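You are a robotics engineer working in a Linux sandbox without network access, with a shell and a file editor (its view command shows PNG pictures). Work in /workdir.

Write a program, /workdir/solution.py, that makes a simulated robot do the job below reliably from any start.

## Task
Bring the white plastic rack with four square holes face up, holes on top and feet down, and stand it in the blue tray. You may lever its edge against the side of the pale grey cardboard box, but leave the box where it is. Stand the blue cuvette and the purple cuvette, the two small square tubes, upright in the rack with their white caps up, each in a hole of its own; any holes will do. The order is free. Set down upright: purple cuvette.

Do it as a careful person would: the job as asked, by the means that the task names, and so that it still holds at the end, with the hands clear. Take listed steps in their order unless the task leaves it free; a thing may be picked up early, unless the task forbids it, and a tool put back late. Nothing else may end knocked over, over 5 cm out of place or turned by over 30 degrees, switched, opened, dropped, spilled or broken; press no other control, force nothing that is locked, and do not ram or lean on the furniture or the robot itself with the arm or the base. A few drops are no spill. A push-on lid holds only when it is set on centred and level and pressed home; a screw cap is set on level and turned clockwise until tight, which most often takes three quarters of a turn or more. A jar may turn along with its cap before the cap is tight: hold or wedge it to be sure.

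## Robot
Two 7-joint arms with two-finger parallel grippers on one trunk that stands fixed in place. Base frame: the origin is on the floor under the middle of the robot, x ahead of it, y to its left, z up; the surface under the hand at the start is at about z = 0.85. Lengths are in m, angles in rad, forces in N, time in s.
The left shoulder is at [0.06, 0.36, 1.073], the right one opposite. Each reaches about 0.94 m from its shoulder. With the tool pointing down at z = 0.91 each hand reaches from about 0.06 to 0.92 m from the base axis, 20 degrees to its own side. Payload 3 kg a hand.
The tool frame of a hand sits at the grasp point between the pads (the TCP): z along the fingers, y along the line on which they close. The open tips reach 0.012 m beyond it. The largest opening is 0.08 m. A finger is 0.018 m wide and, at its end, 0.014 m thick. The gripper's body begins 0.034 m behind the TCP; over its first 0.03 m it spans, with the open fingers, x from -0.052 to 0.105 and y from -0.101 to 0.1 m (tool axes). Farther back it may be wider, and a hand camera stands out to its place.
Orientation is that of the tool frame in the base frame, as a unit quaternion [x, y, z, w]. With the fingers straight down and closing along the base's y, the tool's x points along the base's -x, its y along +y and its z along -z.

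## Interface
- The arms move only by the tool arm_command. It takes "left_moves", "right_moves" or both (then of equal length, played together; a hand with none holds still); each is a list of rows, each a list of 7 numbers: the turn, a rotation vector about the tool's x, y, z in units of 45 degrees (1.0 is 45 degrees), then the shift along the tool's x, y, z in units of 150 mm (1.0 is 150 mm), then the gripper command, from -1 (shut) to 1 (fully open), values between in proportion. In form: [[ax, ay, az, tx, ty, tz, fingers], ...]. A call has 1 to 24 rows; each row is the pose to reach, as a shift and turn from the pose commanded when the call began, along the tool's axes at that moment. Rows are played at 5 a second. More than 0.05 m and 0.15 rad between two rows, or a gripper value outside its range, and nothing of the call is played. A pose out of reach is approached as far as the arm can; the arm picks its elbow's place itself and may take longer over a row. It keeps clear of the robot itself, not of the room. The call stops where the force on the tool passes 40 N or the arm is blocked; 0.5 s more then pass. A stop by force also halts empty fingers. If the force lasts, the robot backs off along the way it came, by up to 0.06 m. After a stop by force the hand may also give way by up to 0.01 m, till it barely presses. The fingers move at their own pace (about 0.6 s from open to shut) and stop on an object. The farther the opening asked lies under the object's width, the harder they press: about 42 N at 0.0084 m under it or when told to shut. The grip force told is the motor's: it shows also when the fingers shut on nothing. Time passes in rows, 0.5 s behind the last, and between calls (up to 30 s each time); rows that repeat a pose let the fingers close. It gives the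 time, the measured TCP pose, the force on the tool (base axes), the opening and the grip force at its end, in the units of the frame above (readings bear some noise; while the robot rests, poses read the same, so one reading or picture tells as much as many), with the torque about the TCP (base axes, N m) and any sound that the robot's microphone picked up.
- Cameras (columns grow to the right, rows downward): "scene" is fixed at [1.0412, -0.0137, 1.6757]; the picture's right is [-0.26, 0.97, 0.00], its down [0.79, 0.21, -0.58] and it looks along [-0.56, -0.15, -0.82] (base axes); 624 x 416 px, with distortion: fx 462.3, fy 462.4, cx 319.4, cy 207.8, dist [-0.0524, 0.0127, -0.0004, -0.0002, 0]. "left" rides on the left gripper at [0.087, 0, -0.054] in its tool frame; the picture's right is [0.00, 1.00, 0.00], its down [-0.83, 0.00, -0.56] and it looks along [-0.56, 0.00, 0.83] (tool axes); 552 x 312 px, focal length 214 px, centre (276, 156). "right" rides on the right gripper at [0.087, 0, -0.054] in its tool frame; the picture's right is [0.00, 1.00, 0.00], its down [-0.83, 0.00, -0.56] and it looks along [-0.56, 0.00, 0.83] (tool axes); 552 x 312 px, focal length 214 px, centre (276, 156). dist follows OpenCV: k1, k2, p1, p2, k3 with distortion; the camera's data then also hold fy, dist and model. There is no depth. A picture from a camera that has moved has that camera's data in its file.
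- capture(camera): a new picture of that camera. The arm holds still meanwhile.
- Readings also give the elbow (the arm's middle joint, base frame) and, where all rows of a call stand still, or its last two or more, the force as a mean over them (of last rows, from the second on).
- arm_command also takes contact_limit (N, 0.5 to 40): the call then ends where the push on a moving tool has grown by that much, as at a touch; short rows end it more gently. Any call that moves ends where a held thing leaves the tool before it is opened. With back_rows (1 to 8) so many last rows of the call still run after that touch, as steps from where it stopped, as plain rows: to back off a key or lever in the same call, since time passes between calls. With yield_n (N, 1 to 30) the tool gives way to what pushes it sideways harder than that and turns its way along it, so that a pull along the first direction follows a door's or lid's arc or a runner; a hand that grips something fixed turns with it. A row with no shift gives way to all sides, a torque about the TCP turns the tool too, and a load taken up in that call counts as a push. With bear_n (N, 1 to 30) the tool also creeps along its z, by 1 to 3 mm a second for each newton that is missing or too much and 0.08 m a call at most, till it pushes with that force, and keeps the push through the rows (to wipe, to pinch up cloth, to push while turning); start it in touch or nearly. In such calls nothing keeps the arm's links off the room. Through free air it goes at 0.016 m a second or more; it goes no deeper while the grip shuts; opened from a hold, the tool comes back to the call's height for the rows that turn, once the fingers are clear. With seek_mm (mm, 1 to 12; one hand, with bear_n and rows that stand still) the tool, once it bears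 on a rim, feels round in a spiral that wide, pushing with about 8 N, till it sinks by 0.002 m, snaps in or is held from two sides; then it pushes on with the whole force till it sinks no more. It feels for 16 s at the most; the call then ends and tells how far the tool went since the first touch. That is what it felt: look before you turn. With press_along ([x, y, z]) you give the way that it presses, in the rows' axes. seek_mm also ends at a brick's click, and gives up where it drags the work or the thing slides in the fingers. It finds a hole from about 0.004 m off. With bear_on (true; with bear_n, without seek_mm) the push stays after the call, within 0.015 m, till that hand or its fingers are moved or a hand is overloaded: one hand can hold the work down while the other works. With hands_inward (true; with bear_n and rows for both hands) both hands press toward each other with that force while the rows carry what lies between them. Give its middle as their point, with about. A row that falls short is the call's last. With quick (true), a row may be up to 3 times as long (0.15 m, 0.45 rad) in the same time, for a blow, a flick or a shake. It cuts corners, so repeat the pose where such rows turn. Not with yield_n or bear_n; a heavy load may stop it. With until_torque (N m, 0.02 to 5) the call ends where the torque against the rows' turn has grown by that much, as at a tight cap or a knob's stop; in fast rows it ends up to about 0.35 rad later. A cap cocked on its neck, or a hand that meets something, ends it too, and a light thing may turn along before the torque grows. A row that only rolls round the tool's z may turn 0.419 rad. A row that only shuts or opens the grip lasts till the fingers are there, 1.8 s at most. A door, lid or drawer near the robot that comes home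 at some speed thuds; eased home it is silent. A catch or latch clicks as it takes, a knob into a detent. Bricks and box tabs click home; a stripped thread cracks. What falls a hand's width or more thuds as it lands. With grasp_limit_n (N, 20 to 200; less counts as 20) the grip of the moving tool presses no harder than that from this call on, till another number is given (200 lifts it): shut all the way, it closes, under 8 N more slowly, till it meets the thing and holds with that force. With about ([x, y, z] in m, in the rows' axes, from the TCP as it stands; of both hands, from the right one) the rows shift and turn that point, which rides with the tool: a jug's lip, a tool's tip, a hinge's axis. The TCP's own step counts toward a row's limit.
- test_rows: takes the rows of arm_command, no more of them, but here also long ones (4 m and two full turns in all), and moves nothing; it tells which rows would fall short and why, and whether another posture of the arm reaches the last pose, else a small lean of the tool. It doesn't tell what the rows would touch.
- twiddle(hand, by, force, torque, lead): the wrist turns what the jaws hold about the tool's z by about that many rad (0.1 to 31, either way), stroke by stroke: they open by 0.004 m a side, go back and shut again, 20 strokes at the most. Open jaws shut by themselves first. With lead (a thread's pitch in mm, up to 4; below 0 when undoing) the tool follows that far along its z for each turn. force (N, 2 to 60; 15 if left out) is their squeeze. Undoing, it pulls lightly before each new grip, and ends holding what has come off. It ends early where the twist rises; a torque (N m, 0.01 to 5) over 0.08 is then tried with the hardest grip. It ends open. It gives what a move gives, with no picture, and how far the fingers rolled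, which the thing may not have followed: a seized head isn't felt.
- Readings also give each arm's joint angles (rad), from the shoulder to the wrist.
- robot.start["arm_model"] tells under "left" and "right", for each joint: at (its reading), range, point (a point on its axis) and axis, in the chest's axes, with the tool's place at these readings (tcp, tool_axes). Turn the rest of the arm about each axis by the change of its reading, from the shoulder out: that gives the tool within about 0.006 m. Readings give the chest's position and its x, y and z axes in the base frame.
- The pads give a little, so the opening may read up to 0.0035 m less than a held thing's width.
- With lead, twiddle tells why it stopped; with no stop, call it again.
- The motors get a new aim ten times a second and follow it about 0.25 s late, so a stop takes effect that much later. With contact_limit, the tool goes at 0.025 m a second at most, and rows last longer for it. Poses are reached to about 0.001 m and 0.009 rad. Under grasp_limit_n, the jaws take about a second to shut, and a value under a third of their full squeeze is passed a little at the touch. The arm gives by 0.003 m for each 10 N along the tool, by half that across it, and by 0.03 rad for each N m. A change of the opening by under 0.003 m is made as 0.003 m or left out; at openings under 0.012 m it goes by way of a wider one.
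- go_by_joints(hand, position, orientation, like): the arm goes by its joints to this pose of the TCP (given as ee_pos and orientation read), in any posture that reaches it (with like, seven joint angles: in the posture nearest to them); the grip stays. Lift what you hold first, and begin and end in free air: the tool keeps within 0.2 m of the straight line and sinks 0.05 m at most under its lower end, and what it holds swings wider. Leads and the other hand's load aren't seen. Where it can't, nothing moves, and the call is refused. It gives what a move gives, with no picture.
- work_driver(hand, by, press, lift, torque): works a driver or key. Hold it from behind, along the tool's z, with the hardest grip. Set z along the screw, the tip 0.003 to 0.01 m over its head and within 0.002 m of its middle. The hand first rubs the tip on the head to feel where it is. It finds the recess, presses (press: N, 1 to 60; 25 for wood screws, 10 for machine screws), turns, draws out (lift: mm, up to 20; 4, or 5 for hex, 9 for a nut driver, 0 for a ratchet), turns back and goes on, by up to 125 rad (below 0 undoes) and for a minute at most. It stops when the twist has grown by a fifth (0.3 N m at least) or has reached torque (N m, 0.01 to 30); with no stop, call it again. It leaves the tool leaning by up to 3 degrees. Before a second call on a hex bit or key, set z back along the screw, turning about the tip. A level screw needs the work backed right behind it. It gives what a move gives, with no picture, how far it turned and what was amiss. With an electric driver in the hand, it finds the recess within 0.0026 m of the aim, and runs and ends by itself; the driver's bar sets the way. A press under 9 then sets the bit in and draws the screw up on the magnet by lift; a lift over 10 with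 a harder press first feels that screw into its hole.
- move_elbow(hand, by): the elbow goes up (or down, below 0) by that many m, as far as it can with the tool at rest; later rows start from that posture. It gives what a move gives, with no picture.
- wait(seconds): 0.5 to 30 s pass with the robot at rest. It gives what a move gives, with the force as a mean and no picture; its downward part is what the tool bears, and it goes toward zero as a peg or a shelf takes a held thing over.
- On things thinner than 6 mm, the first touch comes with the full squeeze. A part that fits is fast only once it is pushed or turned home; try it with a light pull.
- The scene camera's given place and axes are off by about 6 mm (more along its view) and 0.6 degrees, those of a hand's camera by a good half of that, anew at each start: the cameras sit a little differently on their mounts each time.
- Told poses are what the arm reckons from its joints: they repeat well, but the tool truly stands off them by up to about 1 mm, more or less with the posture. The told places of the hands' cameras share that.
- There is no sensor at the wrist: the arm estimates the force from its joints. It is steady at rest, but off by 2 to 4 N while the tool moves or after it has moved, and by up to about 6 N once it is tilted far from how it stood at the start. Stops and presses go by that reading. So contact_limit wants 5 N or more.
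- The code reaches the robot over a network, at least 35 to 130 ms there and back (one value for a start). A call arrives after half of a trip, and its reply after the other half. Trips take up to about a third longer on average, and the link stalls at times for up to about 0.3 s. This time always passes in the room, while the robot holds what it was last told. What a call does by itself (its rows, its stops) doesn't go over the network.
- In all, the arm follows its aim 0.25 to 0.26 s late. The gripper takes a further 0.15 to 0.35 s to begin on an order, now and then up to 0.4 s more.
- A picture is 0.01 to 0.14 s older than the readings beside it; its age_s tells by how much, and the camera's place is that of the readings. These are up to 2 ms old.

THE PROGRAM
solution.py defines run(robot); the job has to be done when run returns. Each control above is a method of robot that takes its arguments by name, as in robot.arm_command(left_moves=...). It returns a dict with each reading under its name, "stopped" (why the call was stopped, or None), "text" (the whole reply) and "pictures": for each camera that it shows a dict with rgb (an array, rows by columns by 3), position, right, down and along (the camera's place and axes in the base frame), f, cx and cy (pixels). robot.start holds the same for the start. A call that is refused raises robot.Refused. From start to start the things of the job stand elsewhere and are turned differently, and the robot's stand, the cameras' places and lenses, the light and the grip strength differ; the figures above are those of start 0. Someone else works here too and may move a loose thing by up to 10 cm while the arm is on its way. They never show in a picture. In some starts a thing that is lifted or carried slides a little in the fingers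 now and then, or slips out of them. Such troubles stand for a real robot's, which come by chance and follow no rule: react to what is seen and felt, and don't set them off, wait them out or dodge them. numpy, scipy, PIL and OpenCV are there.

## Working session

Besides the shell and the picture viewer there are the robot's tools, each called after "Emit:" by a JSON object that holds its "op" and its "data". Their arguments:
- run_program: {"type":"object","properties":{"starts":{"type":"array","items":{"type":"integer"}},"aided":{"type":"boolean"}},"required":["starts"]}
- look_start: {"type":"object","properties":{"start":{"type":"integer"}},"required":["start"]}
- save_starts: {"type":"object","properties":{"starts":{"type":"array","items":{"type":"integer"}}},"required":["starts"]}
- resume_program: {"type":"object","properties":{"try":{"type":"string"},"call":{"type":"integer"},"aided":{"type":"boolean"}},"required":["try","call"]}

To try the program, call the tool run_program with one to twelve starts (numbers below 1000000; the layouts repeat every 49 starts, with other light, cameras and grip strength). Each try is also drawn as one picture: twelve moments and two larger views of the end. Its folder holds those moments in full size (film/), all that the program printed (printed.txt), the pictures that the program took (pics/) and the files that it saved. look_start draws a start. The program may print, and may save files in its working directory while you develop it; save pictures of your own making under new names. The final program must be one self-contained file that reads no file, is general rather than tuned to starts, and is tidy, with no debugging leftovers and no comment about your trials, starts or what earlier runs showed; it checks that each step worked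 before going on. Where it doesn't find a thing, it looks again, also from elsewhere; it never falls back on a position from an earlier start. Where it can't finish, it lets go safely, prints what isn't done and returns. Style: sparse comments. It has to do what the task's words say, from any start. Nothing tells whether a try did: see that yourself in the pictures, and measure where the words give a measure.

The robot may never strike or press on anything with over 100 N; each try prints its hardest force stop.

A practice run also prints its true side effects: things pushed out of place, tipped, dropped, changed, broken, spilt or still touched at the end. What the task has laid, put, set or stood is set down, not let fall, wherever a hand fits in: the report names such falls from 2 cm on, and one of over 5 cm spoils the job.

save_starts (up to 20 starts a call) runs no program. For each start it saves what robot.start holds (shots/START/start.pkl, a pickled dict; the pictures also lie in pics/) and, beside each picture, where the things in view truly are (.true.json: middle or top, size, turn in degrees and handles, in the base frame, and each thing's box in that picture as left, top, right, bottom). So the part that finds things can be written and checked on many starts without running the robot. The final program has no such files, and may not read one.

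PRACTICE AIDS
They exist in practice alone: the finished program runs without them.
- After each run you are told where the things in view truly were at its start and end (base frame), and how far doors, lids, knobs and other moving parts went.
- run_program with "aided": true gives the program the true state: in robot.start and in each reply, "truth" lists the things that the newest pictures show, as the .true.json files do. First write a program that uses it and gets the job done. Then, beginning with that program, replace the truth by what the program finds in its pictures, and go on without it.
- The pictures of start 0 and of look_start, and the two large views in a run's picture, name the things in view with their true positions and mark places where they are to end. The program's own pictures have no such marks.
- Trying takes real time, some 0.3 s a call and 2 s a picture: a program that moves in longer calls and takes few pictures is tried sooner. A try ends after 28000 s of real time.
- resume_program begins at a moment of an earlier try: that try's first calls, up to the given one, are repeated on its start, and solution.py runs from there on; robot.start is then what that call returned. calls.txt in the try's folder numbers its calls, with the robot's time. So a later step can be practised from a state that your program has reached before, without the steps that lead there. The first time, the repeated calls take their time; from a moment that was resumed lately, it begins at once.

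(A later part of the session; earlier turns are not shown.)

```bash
        pose[name] = T

    # ------------------------------------------------------------ looking

    def picture(self, hand):
        """Takes a picture, measures from it how the hand's load sits, and blanks the load out of it."""
        view = self.hands.capture(hand)
        if hand in self.hands.held:
            name, grip = self.hands.held[hand]
            measured, share, _ = self.scene.in_hand(name, grip, view)
            if share > 0.4:
                grip = measured
                self.hands.held[hand] = name, grip
            view.free = view.without(view.free, SHAPES[name].solids, inv(self.scene.camera(view)) @ view.tool @ grip, 0.001)
        return view

    def look(self, hand, wanted=()):
        """Checks the wanted things against a new picture and follows any that have been moved."""
        scene, view = self.scene, self.picture(hand)
        for name in [n for n in SHAPES if n in scene.pose and n not in self.in_hands()]:
            T, share, count = scene.refit(name, view)
            if share > SEEN and count > 15:
                if name in wanted or norm(T[:3, 3] - scene.pose[name][:3, 3]) > 0.004:
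                    self.put(name, T)
            elif name in wanted or (share < 0.25 and count > 40):
                found = scene.seek(name, [view])
                if found and found[1] > 0.7 and found[2] > 35 and scene.is_flat(name, found[0]):
                    self.put(name, found[0])
                elif name in wanted and norm(self.doubted.get(name, 0) - scene.pose[name][:3, 3]) > 0.004:
                    self.doubted[name] = scene.pose[name][:3, 3]
                    self.unsure = True
                    raise Setback(f"the {name} is not where it was")

    def in_hands(self):
        return [name for name, _ in self.hands.held.values()]

    def identify(self, views):
        """Finds every thing that no hand holds in the views; the names of those not found."""
        scene, missing = self.scene, []
        for name in [n for n in SHAPES if n not in self.in_hands()]:
            found = scene.settle(name, scene.pose[name], views) if name in scene.pose else None
            if not found or found[1] < 0.7 or found[2] < 40:
                fits = [fit for fit in (found, scene.seek(name, views)) if fit and fit[2] >= 40]
                found = max(fits, key=lambda fit: fit[1], default=None)
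            if found and found[1] > (SEEN if self.calibrated else 0.3):
                scene.pose[name] = found[0]
                if not self.calibrated and name != "tray":
                    scene.calibrate(views)
            else:
                scene.pose.pop(name, None)
                missing.append(name)
        return missing

    def survey(self):
        """Looks at the bench from several sides, and from farther ones while something is missing."""
        hands, views, missing = self.hands, [], list(SHAPES)
        if "left" not in hands.held:
            hands.park("left")
        if "right" not in hands.held:
            hands.opening["right"] = OPEN
        for goal in VANTAGES:
            if not hands.travel("right", goal):
                continue
            views.append(self.picture("right"))
            if len(views) >= (3 if self.calibrated else 4):
                missing = self.identify(views[-4:])
                if not missing:
                    break
        if {"box", "tray"} & set(missing):
            raise Setback("not found: " + ", ".join(missing))
        if not self.calibrated:
            self.calibrate(views[-4:])
        self.unsure = False

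    def calibrate(self, views):
        """Adds two close views to the far ones and fits the right camera's mount to all of them."""
        scene, hands = self.scene, self.hands
        name = next((n for n in ("purple", "blue", "rack") if n in scene.pose), "tray")
        for yaw in (130, 20):
            if hands.travel("right", pointing(scene.pose[name][:3, 3] * (1, 1, 0) + (0, 0, TABLE + 0.09), yaw)):
                views = views + [self.picture("right")]
        scene.calibrate(views)
        start = self.hands.robot.start
        scene.calibrate([View("left", start["pictures"]["left"], self.first_left, start["left_width"])], trust=True)
        self.near_edge = float(np.clip(min(T[0, 3] for T in scene.pose.values()) + 0.02, 0.42, 0.58))
        self.calibrated = True

    # ------------------------------------------------------------ where things can go

    def free_spots(self, name, room, near):
        """Points on the bench with room around them, the best first."""
        grid = np.meshgrid(self.near_edge + np.arange(0, 0.2, 0.03), np.arange(-0.46, -0.05, 0.03), [TABLE + 0.01])
        points = np.stack(grid, -1).reshape(-1, 3)
        things = [(T, SHAPES[n].solids + np.repeat([0, 0.05 * (n == "box")], 3))
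                  for n, T in self.scene.pose.items() if n != name]
        space = distances(points, things)
        liking = bonus(space, room + 0.04) * 2 - 3 * norm(points[:, :2] - near[:2])
        best = np.argsort(-np.where(space > room, liking, -np.inf))[:min(10, np.sum(space > room))]
        return points[best] * (1, 1, 0), liking[best] - 2

    def on_bench(self, name, turns, height, room, near):
        points, liking = self.free_spots(name, room, near)
        return frame(turns[None], points[:, None] + height * Z).reshape(-1, 4, 4), np.repeat(liking, len(turns))

    def in_tray(self):
        offsets = np.array([(x, y, 0.006) for x in (-0.017, 0, 0.017) for y in (-0.017, 0, 0.017)])
        targets = self.scene.pose["tray"] @ frame(yawed(np.eye(3), (0, 180))[:, None], offsets).reshape(-1, 4, 4)
        targets[:, 2, 3] = TRAY_FLOOR + RACK_TOP
        far = norm(targets[:, :2, 3] - self.hands.arms["right"].points[0, :2])
        from_box = distances(targets[:, :3, 3], [(self.scene.pose["box"], SHAPES["box"].solids)])
        liking = 2 * bonus(from_box, 0.13) - 15 * np.maximum(far - 0.72, 0) - np.tile(8 * norm(offsets[:, :2]), 2)
        tubes = [(T, SHAPES[n].solids) for n, T in self.scene.pose.items() if n in TUBES and self.hole_of(n) is None]
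        space = gaps(targets, SHAPES["rack"].solids, tubes)
        return targets[space > 0.005], (liking + bonus(space, 0.03))[space > 0.005]

    def in_holes(self, name):
        taken = [hole for hole in (self.hole_of(tube) for tube in TUBES if tube != name) if hole is not None]
        holes = [hole for hole in range(len(HOLES)) if hole not in taken]
        points = np.array([(HOLES[hole], 0, HOLE_FLOOR + TUBE_END) for hole in holes])
        targets = self.scene.pose["rack"] @ frame(yawed(CAP_UP, (0, 90, 180, 270))[None], points[:, None])
        liking = np.repeat([-0.4 * any(abs(hole - t) == 1 for t in taken) for hole in holes], 4)
        targets = targets.reshape(-1, 4, 4)
        loose = [(T, SHAPES[n].solids) for n, T in self.scene.pose.items() if n in TUBES and n != name]
        free = gaps(shifted(targets, 0.01 * Z), SHAPES[name].solids, loose) > 0.003
        return targets[free], liking[free]

    def in_air(self):
        """The rack on end between the arms, with its holes toward the left one."""
        upright = np.array([np.column_stack([s * Z, s * X, Y]) for s in (1, -1)])
        turns = np.concatenate([yawed(R, (-20, 0, 20)) for R in upright])
        points = np.array([(self.near_edge + x, y, z) for x in (-0.04, 0.02) for y in (-0.28, -0.2)
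                           for z in (0.98, 1.02, 1.07)])
        targets = frame(turns[None], points[:, None]).reshape(-1, 4, 4)
        things = self.hands.obstacles("left", ["rack"])[:-1]
        takers = np.array([targets @ frame(R, -R @ PAD) for R in yawed(DOWN, (0, 180))])
        liking = self.hands.rate("left", takers.reshape(-1, 4, 4), 0.048, things).reshape(2, -1).min(0)
        good = np.isfinite(liking) & (gaps(targets, SHAPES["rack"].solids, things) > 0.02)
        return targets[good], (liking - 5 * targets[:, 2, 3])[good]

    def destinations(self, hand, name, T):
        """Where a thing, now at T, may go next, the best first: kind, target poses, liking of each."""
        near, around = T[:3, 3], np.arange(0, 360, 30)
        if name == "rack":
            yield ("tray",) + self.in_tray()
            if T[2, 2] < 0.99 or name in self.in_hands():
                yield ("bench",) + self.on_bench(name, yawed(np.eye(3), around), TABLE + RACK_TOP, 0.09, near)
            if hand == "right" and T[2, 2] < 0.9:
                yield ("air",) + self.in_air()
            turns = np.concatenate([yawed(R, around) for R in (np.eye(3), DOWN)])
            yield ("bench",) + self.on_bench(name, turns, TABLE + RACK_TOP, 0.085, near)
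        else:
            if self.rack_done():
                yield ("hole",) + self.in_holes(name)
            yield ("bench",) + self.on_bench(name, yawed(CAP_UP, around), TABLE + TUBE_END, 0.05, near)
            turns = np.concatenate([yawed(rot(rad(roll) * X), (-90, -45, 0, 180, -135)) for roll in (0, 90, 180, 270)])
            yield ("bench",) + self.on_bench(name, turns, TABLE + TUBE_SIDE, 0.06, near)

    # ------------------------------------------------------------ planning a grasp

    def grasps(self, hand, name, across):
        """Possible grasps as tool poses, openings and merits; the fingers close along the thing's side or length."""
        T = self.scene.pose[name]
        if name == "rack":
            rolls, half, along = (0, 180), 0.016, np.array([0, -0.017, 0.017, -0.034, 0.034, -0.048, 0.048])
            points, liking = np.outer(along, X), -12 * np.abs(along)
        else:
            rolls, half, along = (0, 90, 180, 270), TUBE_SIDE, np.array([0.017, 0.02, 0.01, 0, -0.014])
            points, liking = np.outer(along, X), np.array([0, -0.1, -0.2, -0.2, -0.4])
        turns = np.concatenate([rot(rad(roll) * X) @ rot(np.outer(rad(np.arange(0, 360, 5)), Y)) for roll in rolls])
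        R = T[:3, :3] @ turns
        R = R[R[:, 2, 2] < (0.1 if name in self.in_hands() else -0.3)]
        tools = frame(R[None], apply(T, points)[:, None] - R @ PAD).reshape(-1, 4, 4)
        liking = np.repeat(liking, len(R))
        fingers = finger_blocks(2 * half + 0.016)
        lift = np.maximum(self.scene.floor(T[:3, 3]) + 0.0012 - apply(tools, corners(fingers))[:, :, 2].min(1), 0)
        tools, liking = shifted(tools, lift[:, None] * Z), liking - 100 * lift
        square = np.abs(tools[:, :3, 2] @ T[:3, :3]).max(1)
        liking -= 1.2 * np.arccos(np.minimum(square, 1))
        tools, liking = tools[lift < 0.0075], liking[lift < 0.0075]
        obstacles = self.hands.obstacles(hand)
        openings = 2 * half + np.array([0.018, 0.008])
        merits = np.array([self.hands.rate(hand, tools, opening, obstacles) for opening in openings]) + liking
        good = np.isfinite(merits.max(0))
        return tools[good], openings[merits.argmax(0)][good], merits.max(0)[good]

    def rate_places(self, hand, name, kind, grips, opening, targets):
        """The merit of leaving a thing, held in each of the grips, at each target."""
        tools = targets[None] @ inv(grips)[:, None]
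        merits = self.hands.rate(hand, tools.reshape(-1, 4, 4), opening,
                                 self.hands.obstacles(hand, [name] + self.riders(name))).reshape(tools.shape[:2])
        if kind == "hole":
            lean = np.arccos(np.clip(-grips[:, 2, 0], -1, 1))
            merits += np.where(lean < rad(40), -2 * lean, -np.inf)[:, None]
        return merits, tools

    def plan_pick(self, hand, name):
        """A grasp from which the thing can be brought a step on: the path to it, its pose and opening, or None."""
        hands, T = self.hands, self.scene.pose[name]
        tools, openings, merits = self.grasps(hand, name, True)
        if not len(tools):
            return None
        grips = inv(tools) @ T
        for kind, targets, liking in self.destinations(hand, name, T):
            if not len(targets):
                continue
            bulk = apply(inv(grips), corners(PALM))
            height = ((bulk @ targets[:, 2, :3].T).min(1) + targets[:, 2, 3]).max(1) - TABLE
            first = np.where(height > 0.004, merits + 2 * bonus(height, 0.02), -np.inf)
            if kind == "hole":
                first[grips[:, 2, 0] > -np.cos(rad(26))] = -np.inf
            if kind == "air":
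                first[np.abs(inv(grips)[:, 0, 3]) < 0.012] = -np.inf
            chosen = np.argsort(-first)[:min(np.isfinite(first).sum(), 4000 // len(targets), 80)]
            if not len(chosen):
                continue
            total, places = self.rate_places(hand, name, kind, grips[chosen], openings[chosen].max(), targets)
            total += merits[chosen, None] + liking
            for _ in range(14):
                k, j = np.unravel_index(np.argmax(total), total.shape)
                if not np.isfinite(total[k, j]):
                    break
                i = chosen[k]
                path, reachable = self.rehearse(hand, name, tools[i], openings[i], places[k, j])
                if path is not None:
                    return path, tools[i], openings[i]
                similar = norm(change(tools[i], tools[chosen])[:, 3:]) < rad(8)
                if reachable:
                    total[similar] -= 2 * (norm(change(places[k, j], places[similar])[..., 3:]) < rad(20))
                    total[k, j] = -np.inf
                else:
                    total[similar] = -np.inf
        return None

    def rehearse(self, hand, name, grasp, opening, place):
        """The path to a grasp if the whole transfer is in reach, and whether at least the grasp is."""
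        hands, lifted = self.hands, shifted(grasp, LIFT * Z)
        pick = np.array([backed(grasp, HOVER / 2), grasp, lifted])
        there = hands.route(hand, hands.tool(hand), hands.joints(hand), backed(grasp, HOVER), pick,
                            hands.bulk(hand, opening), hands.obstacles(hand))
        if not there or not hands.in_reach(hand, np.concatenate([there[0], pick])):
            return None, False
        drop = np.array([place, backed(place, HOVER)])
        on = hands.route(hand, lifted, there[1], shifted(place, LIFT * Z), drop,
                         hands.bulk(hand, opening, (name, inv(grasp) @ self.scene.pose[name])),
                         hands.obstacles(hand, [name] + self.riders(name)))
        return (there[0] if on else None), True

    def plan_place(self, hand):
        """Where the hand's load goes next: kind, the thing's pose there and the path to a point over it."""
        hands = self.hands
        (name, grip), tool = hands.held[hand], hands.tool(hand)
        for kind, targets, liking in self.destinations(hand, name, tool @ grip):
            if not len(targets):
                continue
            merits, places = (a[0] for a in self.rate_places(hand, name, kind, grip[None], self.release[hand], targets))
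            way = change(tool, shifted(places, LIFT * Z))
            merits += liking - 0.15 * norm(way[:, 3:]) + 1.5 * ((norm(way[:, :3]) < 0.012) & (norm(way[:, 3:]) < 0.25))
            for _ in range(10):
                j = np.argmax(merits)
                if not np.isfinite(merits[j]):
                    break
                then = None if kind == "air" else np.array([places[j], backed(places[j], HOVER)])
                path = hands.way_to(hand, shifted(places[j], (kind != "air") * LIFT * Z), then)
                if path is not None:
                    return kind, targets[j], path
                merits -= 2 * (norm(change(places[j], places)[:, 3:]) < rad(20))
                merits[j] = -np.inf
        raise Setback(f"no place for the {name} is in reach")

    # ------------------------------------------------------------ acting

    def close_on(self, hand, name, grasp):
        """Moves in along the fingers and shuts them on a thing."""
        hands, T = self.hands, self.scene.pose[name]
        hands.trim(hand, backed(grasp, HOVER), 0.001)
        stopped = hands.slide(hand, grasp, 0.005, contact_limit=9)
        if stopped and norm(hands.tool(hand)[:3, 3] - grasp[:3, 3]) > 0.003:
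            self.back_off(hand)
            raise Setback(f"the fingers met something on the way to the {name}")
        if not stopped:
            hands.trim(hand, grasp)
        opening = hands.opening[hand]
        hands.set_fingers(hand, 0, grasp_limit_n=40 if name == "rack" else 28)
        grip = inv(hands.tool(hand)) @ T
        size = 2 * np.abs(grip[1, :3]) @ SHAPES[name].solids[0, 3:]
        if not -0.006 < hands.width(hand) - size < 0.003:
            hands.set_fingers(hand, opening)
            self.back_off(hand)
            raise Setback(f"the fingers did not close on the {name}")
        axis = grip[:3, np.argmax(np.abs(grip[1, :3]))]
        grip = frame(swing(axis * np.sign(axis[1]), Y) @ grip[:3, :3], grip[:3, 3] * (1, 0, 1))
        for gone in [name] + self.riders(name):
            self.scene.pose.pop(gone)
        hands.held[hand], self.release[hand] = (name, grip), opening

    def back_off(self, hand):
        self.hands.slide(hand, backed(self.hands.tool(hand), HOVER), 0.012)

    def fetch(self, hand, names):
        """Picks up the first of the named things that can be brought on; whether there was one."""
        hands = self.hands
        for name in names:
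            for _ in range(4):
                plan = self.plan_pick(hand, name)
                if not plan:
                    break
                path, grasp, opening = plan
                planned, hands.opening[hand] = self.scene.pose[name], opening
                hands.go(hand, path)
                self.look(hand, [name])
                moved = change(planned, self.scene.pose[name])
                grasp = self.scene.pose[name] @ inv(planned) @ grasp
                if norm(moved[:3]) < 0.005 and norm(moved[3:]) < 0.1 \
                        and np.isfinite(hands.rate(hand, grasp[None], opening, hands.obstacles(hand))[0]):
                    self.close_on(hand, name, grasp)
                    hands.slide(hand, shifted(hands.tool(hand), LIFT * Z), 0.008)
                    self.picture(hand)
                    return True
        return False

    def deliver(self, hand):
        """Takes the hand's load over its next place, looks again until both agree, and leaves it there."""
        hands = self.hands
        name = hands.held[hand][0]
        for _ in range(6):
            kind, target, path = self.plan_place(hand)
            hands.go(hand, path)
            if kind == "air":
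                return self.hand_over()
            base = {"tray": "tray", "hole": "rack"}.get(kind)
            before = self.scene.pose[base] if base else np.eye(4)
            self.look(hand, [base])
            target = (self.scene.pose[base] if base else np.eye(4)) @ inv(before) @ target
            place = target @ inv(hands.held[hand][1])
            off = change(path[-1], shifted(place, LIFT * Z))
            if norm(off[:3]) < 0.006 and norm(off[3:]) < 0.07:
                return self.insert(hand, target) if kind == "hole" else self.set_down(hand, target)
        raise Setback(f"the {name} does not come to rest over its place")

    def lower(self, hand, place, beyond):
        """Sinks to a pose and a little beyond it until the load touches; how far above the pose it ended."""
        hands = self.hands
        slow = shifted(place, min(0.003, hands.tool(hand)[2, 3] - place[2, 3]) * Z)
        path = np.concatenate([spaced(hands.tool(hand), slow[None], 0.002, 0.05),
                               spaced(slow, shifted(place, -beyond * Z)[None], 0.001, 0.05)])
        hands.play(hand, path, contact_limit=6)
        return hands.tool(hand)[2, 3] - place[2, 3]

    def let_go(self, hand, target):
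        hands = self.hands
        name = hands.held.pop(hand)[0]
        self.scene.pose[name] = target
        hands.set_fingers(hand, self.release[hand])
        self.back_off(hand)
        self.look(hand, [name])

    def set_down(self, hand, target):
        hands = self.hands
        for _ in range(3):
            name, grip = hands.held[hand]
            hands.trim(hand, shifted(target @ inv(grip), 0.009 * Z), 0.001)
            self.picture(hand)
            place = target @ inv(hands.held[hand][1])
            if norm(change(target @ inv(grip), place)[3:]) > 0.035:
                continue
            hands.trim(hand, shifted(place, 0.009 * Z), 0.001)
            if self.lower(hand, place, 0.004) < 0.004:
                return self.let_go(hand, target)
        hands.slide(hand, shifted(hands.tool(hand), LIFT * Z))
        self.unsure = True
        raise Setback(f"the {name} does not come down on its place")

    def insert(self, hand, target):
        """Lines the cuvette up with its hole by sight, just over the rack, and sinks it in by feel."""
        hands, scene = self.hands, self.scene
        in_rack, depth = inv(scene.pose["rack"]) @ target, RACK_TOP - HOLE_FLOOR
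        for aside in ((0, 0), (0, 0), (1, 0), (-1, 0), (0, 1), (0, -1), (2, 0), (-2, 0)):
            for attempt in range(4):
                name, grip = hands.held[hand]
                place = scene.pose["rack"] @ in_rack @ inv(grip)
                place = shifted(place, 0.0015 * place[:3, :2] @ aside * (1, 1, 0))
                over = shifted(place, (depth + 0.004) * Z)
                off = change(hands.tool(hand), over)
                if norm(off[:2]) > 0.012 or norm(off[3:]) > 0.15:
                    hands.slide(hand, shifted(hands.tool(hand), 0.02 * Z))
                    raise Setback(f"the {name} is no longer over its hole")
                if attempt and norm(off[:3]) < 0.001 and norm(off[3:]) < 0.02:
                    break
                hands.trim(hand, over)
                self.look(hand, ["rack"])
            hands.trim(hand, over, 0.0003)
            if self.lower(hand, place, 0.003) < 0.005:
                return self.let_go(hand, scene.pose["rack"] @ in_rack)
            hands.slide(hand, over, 0.004)
        hands.slide(hand, shifted(hands.tool(hand), 0.02 * Z))
        self.unsure = True
        raise Setback(f"the {name} does not go into its hole")

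    def hand_over(self):
        """The left hand takes the rack from the right one, from the side of the holes."""
        hands = self.hands
        self.picture("right")
        self.scene.pose["rack"] = hands.tool("right") @ hands.held["right"][1]
        try:
            plan = self.plan_pick("left", "rack")
            if not plan:
                raise Setback("the left hand cannot take the rack")
            path, grasp, hands.opening["left"] = plan
            hands.go("left", path)
            planned = self.scene.pose["rack"]
            self.picture("right")
            hands.check_grip("right")
            self.scene.pose["rack"] = hands.tool("right") @ hands.held["right"][1]
            moved = change(planned, self.scene.pose["rack"])
            if norm(moved[:3]) > 0.004 or norm(moved[3:]) > 0.1:
                raise Setback("the rack has slid in the fingers")
            self.close_on("left", "rack", grasp)
        finally:
            self.scene.pose.pop("rack", None)
        del hands.held["right"]
        hands.set_fingers("right", self.release["right"])
        self.back_off("right")
        hands.park("right")
        self.picture("left")

    def step(self):
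        """Does what the state of things asks for next; whether the job is done."""
        hands = self.hands
        if self.unsure:
            self.survey()
            if not hands.held and not self.undone():
                return True
        elif hands.held:
            self.deliver(next(iter(hands.held)))
        elif not self.undone() or not set(self.undone()) & set(self.scene.pose):
            self.unsure = True
        else:
            names = [name for name in self.undone() if name in self.scene.pose]
            names.sort(key=lambda n: (n != "rack", -self.scene.pose[n][2, 0] > -0.9, -self.scene.pose[n][1, 3]))
            hands.park("left")
            if not self.fetch("right", names):
                hands.park("right", afresh=True)
                if not self.fetch("right", names) and not self.fetch("left", names):
                    self.unsure = True
                    raise Setback("nothing can be grasped")
        return False

    def work(self):
        hands = self.hands
        self.first_left = hands.tool("left")
        hands.rise("left", 1.3)
        for _ in range(60):
            try:
                if self.step():
                    print("Done: the rack stands in the tray with both cuvettes in it.")
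                    return
            except Setback as setback:
                print("Setback:", setback)
                if not hands.held:
                    self.unsure = True
        print("Not done:", ", ".join(self.undone()))


def run(robot):
    Job(robot).work()
E
cat > dev/hooks.py <<'E'


# ================================================================ development hooks
import pickle as _pk, time as _tm, traceback as _tb
_log = open("log.txt", "w"); _dump = []; _J = {}
np.set_printoptions(precision=1, suppress=True, linewidth=220)
def L(*a):
    j = _J.get("job"); print("%6.1f c%03d" % (j.hands.now["t"] if j else 0, _J.get("n", 0)), *a, file=_log, flush=True)
_pr = print
def P(T): return "(%.1f %.1f %.1f|x %.2f %.2f %.2f z %.2f %.2f %.2f)" % (*(T[:3, 3] * 1000), *T[:3, 0], *T[:3, 2])
def D(A, B):
    d = change(A, B); return "d%s r%s" % (d[:3] * 1000, np.degrees(d[3:]))
_N = {'box': 'box of spare lamps', 'tray': 'blue specimen tray', 'rack': 'cuvette rack', 'purple': 'purple cuvette', 'blue': 'blue cuvette'}
def TR(name, T):
    t = _J.get("truth", {}).get(_N[name])
    return " ERR%s tilt%s" % ((T[:3, 3] - t["centre"]) * 1000, t["tilt"]) if t else ""
class _Robot:
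    def __init__(s, r): s.r = r; s.start = r.start; s.Refused = r.Refused
    def __getattr__(s, k):
        def f(**kw):
            _J["n"] = _J.get("n", 0) + 1
            try: o = getattr(s.r, k)(**kw)
            except s.r.Refused as e: L("REFUSED", k, e); raise
            if k == "capture": _J["truth"] = {t["name"]: t for t in o.get("truth", [])}
            elif k == "test_rows":
                if "short" in o["text"]: L("  test:", o["text"][:160])
            else:
                h = "left" if "left_moves" in kw or kw.get("hand") == "left" else "right"
                ex = {a: b for a, b in kw.items() if "moves" not in a and k == "arm_command"}
                extra = [l for l in o["text"].split("\n") if not l.startswith(("t:", "left_", "right_", "chest", "right joints", "left joints"))]
                if ex or o["stopped"] or extra or k != "arm_command":
                    L("  ", k, h, ex, "z%.4f" % o[h + "_ee_pos"][2], "w%.4f" % o[h + "_width"], o[h + "_finger_force"], o[h + "_ft_force"], extra)
            return o
        return f
def _wrap(cls, k, show):
    g = getattr(cls, k)
    def f(s, *a, **kw):
        t = _tm.process_time(); o = g(s, *a, **kw); m = show(s, o, *a, **kw)
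        if m: L(k, m, "[%.1fs]" % (_tm.process_time() - t) if _tm.process_time() - t > 1 else "")
        return o
    setattr(cls, k, f)
def _cap(s, o, hand):
    _dump.append(dict(n=_J["n"], hand=hand, rgb=o.rgb.astype(np.uint8), told=o.told, tool=o.tool, width=s.width(hand), pose=dict(s.scene.pose), held=dict(s.held), mount=dict(s.scene.mount), truth=_J.get("truth")))
_wrap(Hands, "capture", _cap)
_wrap(Scene, "seek", lambda s, o, n, v: f"{n} {len(v)}v " + (f"{P(o[0])} q{o[1]:.2f}/{o[2]}" + TR(n, o[0]) if o else "none"))
_wrap(Scene, "refit", lambda s, o, n, v: f"{n} {D(s.pose[n], o[0])} q{o[1]:.2f}/{o[2]}" + TR(n, o[0]) if o[2] > 15 else None)
_wrap(Scene, "in_hand", lambda s, o, n, g, v: f"{n} {P(o[0])} {D(g, o[0])} q{o[1]:.2f}/{o[2]}" + TR(n, v.tool @ o[0]))
_wrap(Job, "identify", lambda s, o, v: f"missing {o} " + " ".join(f"{n}:{s.scene.quality(n, T, v)[0]:.2f}" for n, T in s.scene.pose.items()) + f" undone {s.undone()}")
_wrap(Job, "calibrate", lambda s, o, v: " ".join(str(change(np.eye(4), m) * 1000) for m in s.scene.mount.values()))
_wrap(Job, "plan_pick", lambda s, o, h, n: f"{h} {n} at {P(s.scene.pose[n])} " + (f"tool {P(o[1])} grip {P(inv(o[1]) @ s.scene.pose[n])} open {o[2]:.3f}" if o else "NONE"))
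_wrap(Job, "plan_place", lambda s, o, h: f"{h} {o[0]} {P(o[1])} tool {P(o[2][-1])} top {o[2][:, 2, 3].max():.3f}")
_wrap(Job, "lower", lambda s, o, h, p, b: "%.1f" % (o * 1000))
_wrap(Hands, "go", lambda s, o, h, p: None)
def print(*a, **k):
    if "file" in k: return _pr(*a, **k)
    L("PRINT", *a); _pr(*a)
def run(robot):
    job = _J["job"] = Job(_Robot(robot))
    try: job.work()
    except Exception: L(_tb.format_exc()); _pr(_tb.format_exc()[-600:])
    _pk.dump((_dump, robot.start["arm_model"]), open("dump.pkl", "wb"))
E
cat > dev/build.sh <<'E'
cd /workdir; if [ "$1" = final ]; then cat parts/*.py > solution.py; else cat parts/*.py dev/hooks.py > solution.py; fi; python3 -m py_compile solution.py
E
sh dev/build.sh
```

```text
(no output)
```

Emit:
{"op": "run_program", "data": {"starts": [0], "aided": true}}

```text
start 0: the program ran to its end; ended at 429 s after 337 calls; force stops 0; side effects: none; picture: runs/007_start0/film.png
truly, at the start (base frame, m): cuvette rack middle [0.698, -0.2, 0.923], turned 180.0 degrees; coupon tray top [0.657, -0.015, 0.854], turned 175.0 degrees; blue cuvette middle [0.51, -0.124, 0.856], turned -180.0 degrees; purple cuvette middle [0.53, -0.244, 0.856], turned -180.0 degrees; prism spectrometer telescope middle [0.731, 0.29, 1.041], turned to 0.0 degrees (shut 0.0, open 70.0); blue specimen tray middle [0.657, -0.015, 0.858], turned 175.0 degrees
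truly, at the end (base frame, m): cuvette rack middle [0.642, -0.013, 0.864], turned 175.0 degrees; coupon tray top [0.657, -0.015, 0.854], turned 175.0 degrees; blue cuvette middle [0.591, -0.009, 0.883], turned 85.0 degrees; purple cuvette middle [0.659, -0.015, 0.883], turned -95.0 degrees; box of spare lamps middle [0.8, -0.2, 0.91], turned -90.0 degrees
truly, parts that move: prism spectrometer telescope turns from 0 (shut) to 70 (open) degrees: 0 at the start, 0 to 0 on the way, 0 at the end
Setback: the left hand cannot take the rack
Setback: the arm was stopped: stopped in row 22 (right hand): the held thing left the tool; the commanded pose is now the measured one
Setback: the purple has left the fingers
Setback: the purple has left the fingers
Setback: the purple has left the fingers
Setback: nothing can be grasped
Setback: the purple has left the fingers
Setback: the purple has left the fingers
Done: the rack stands in the tray with both cuvettes in it.
```

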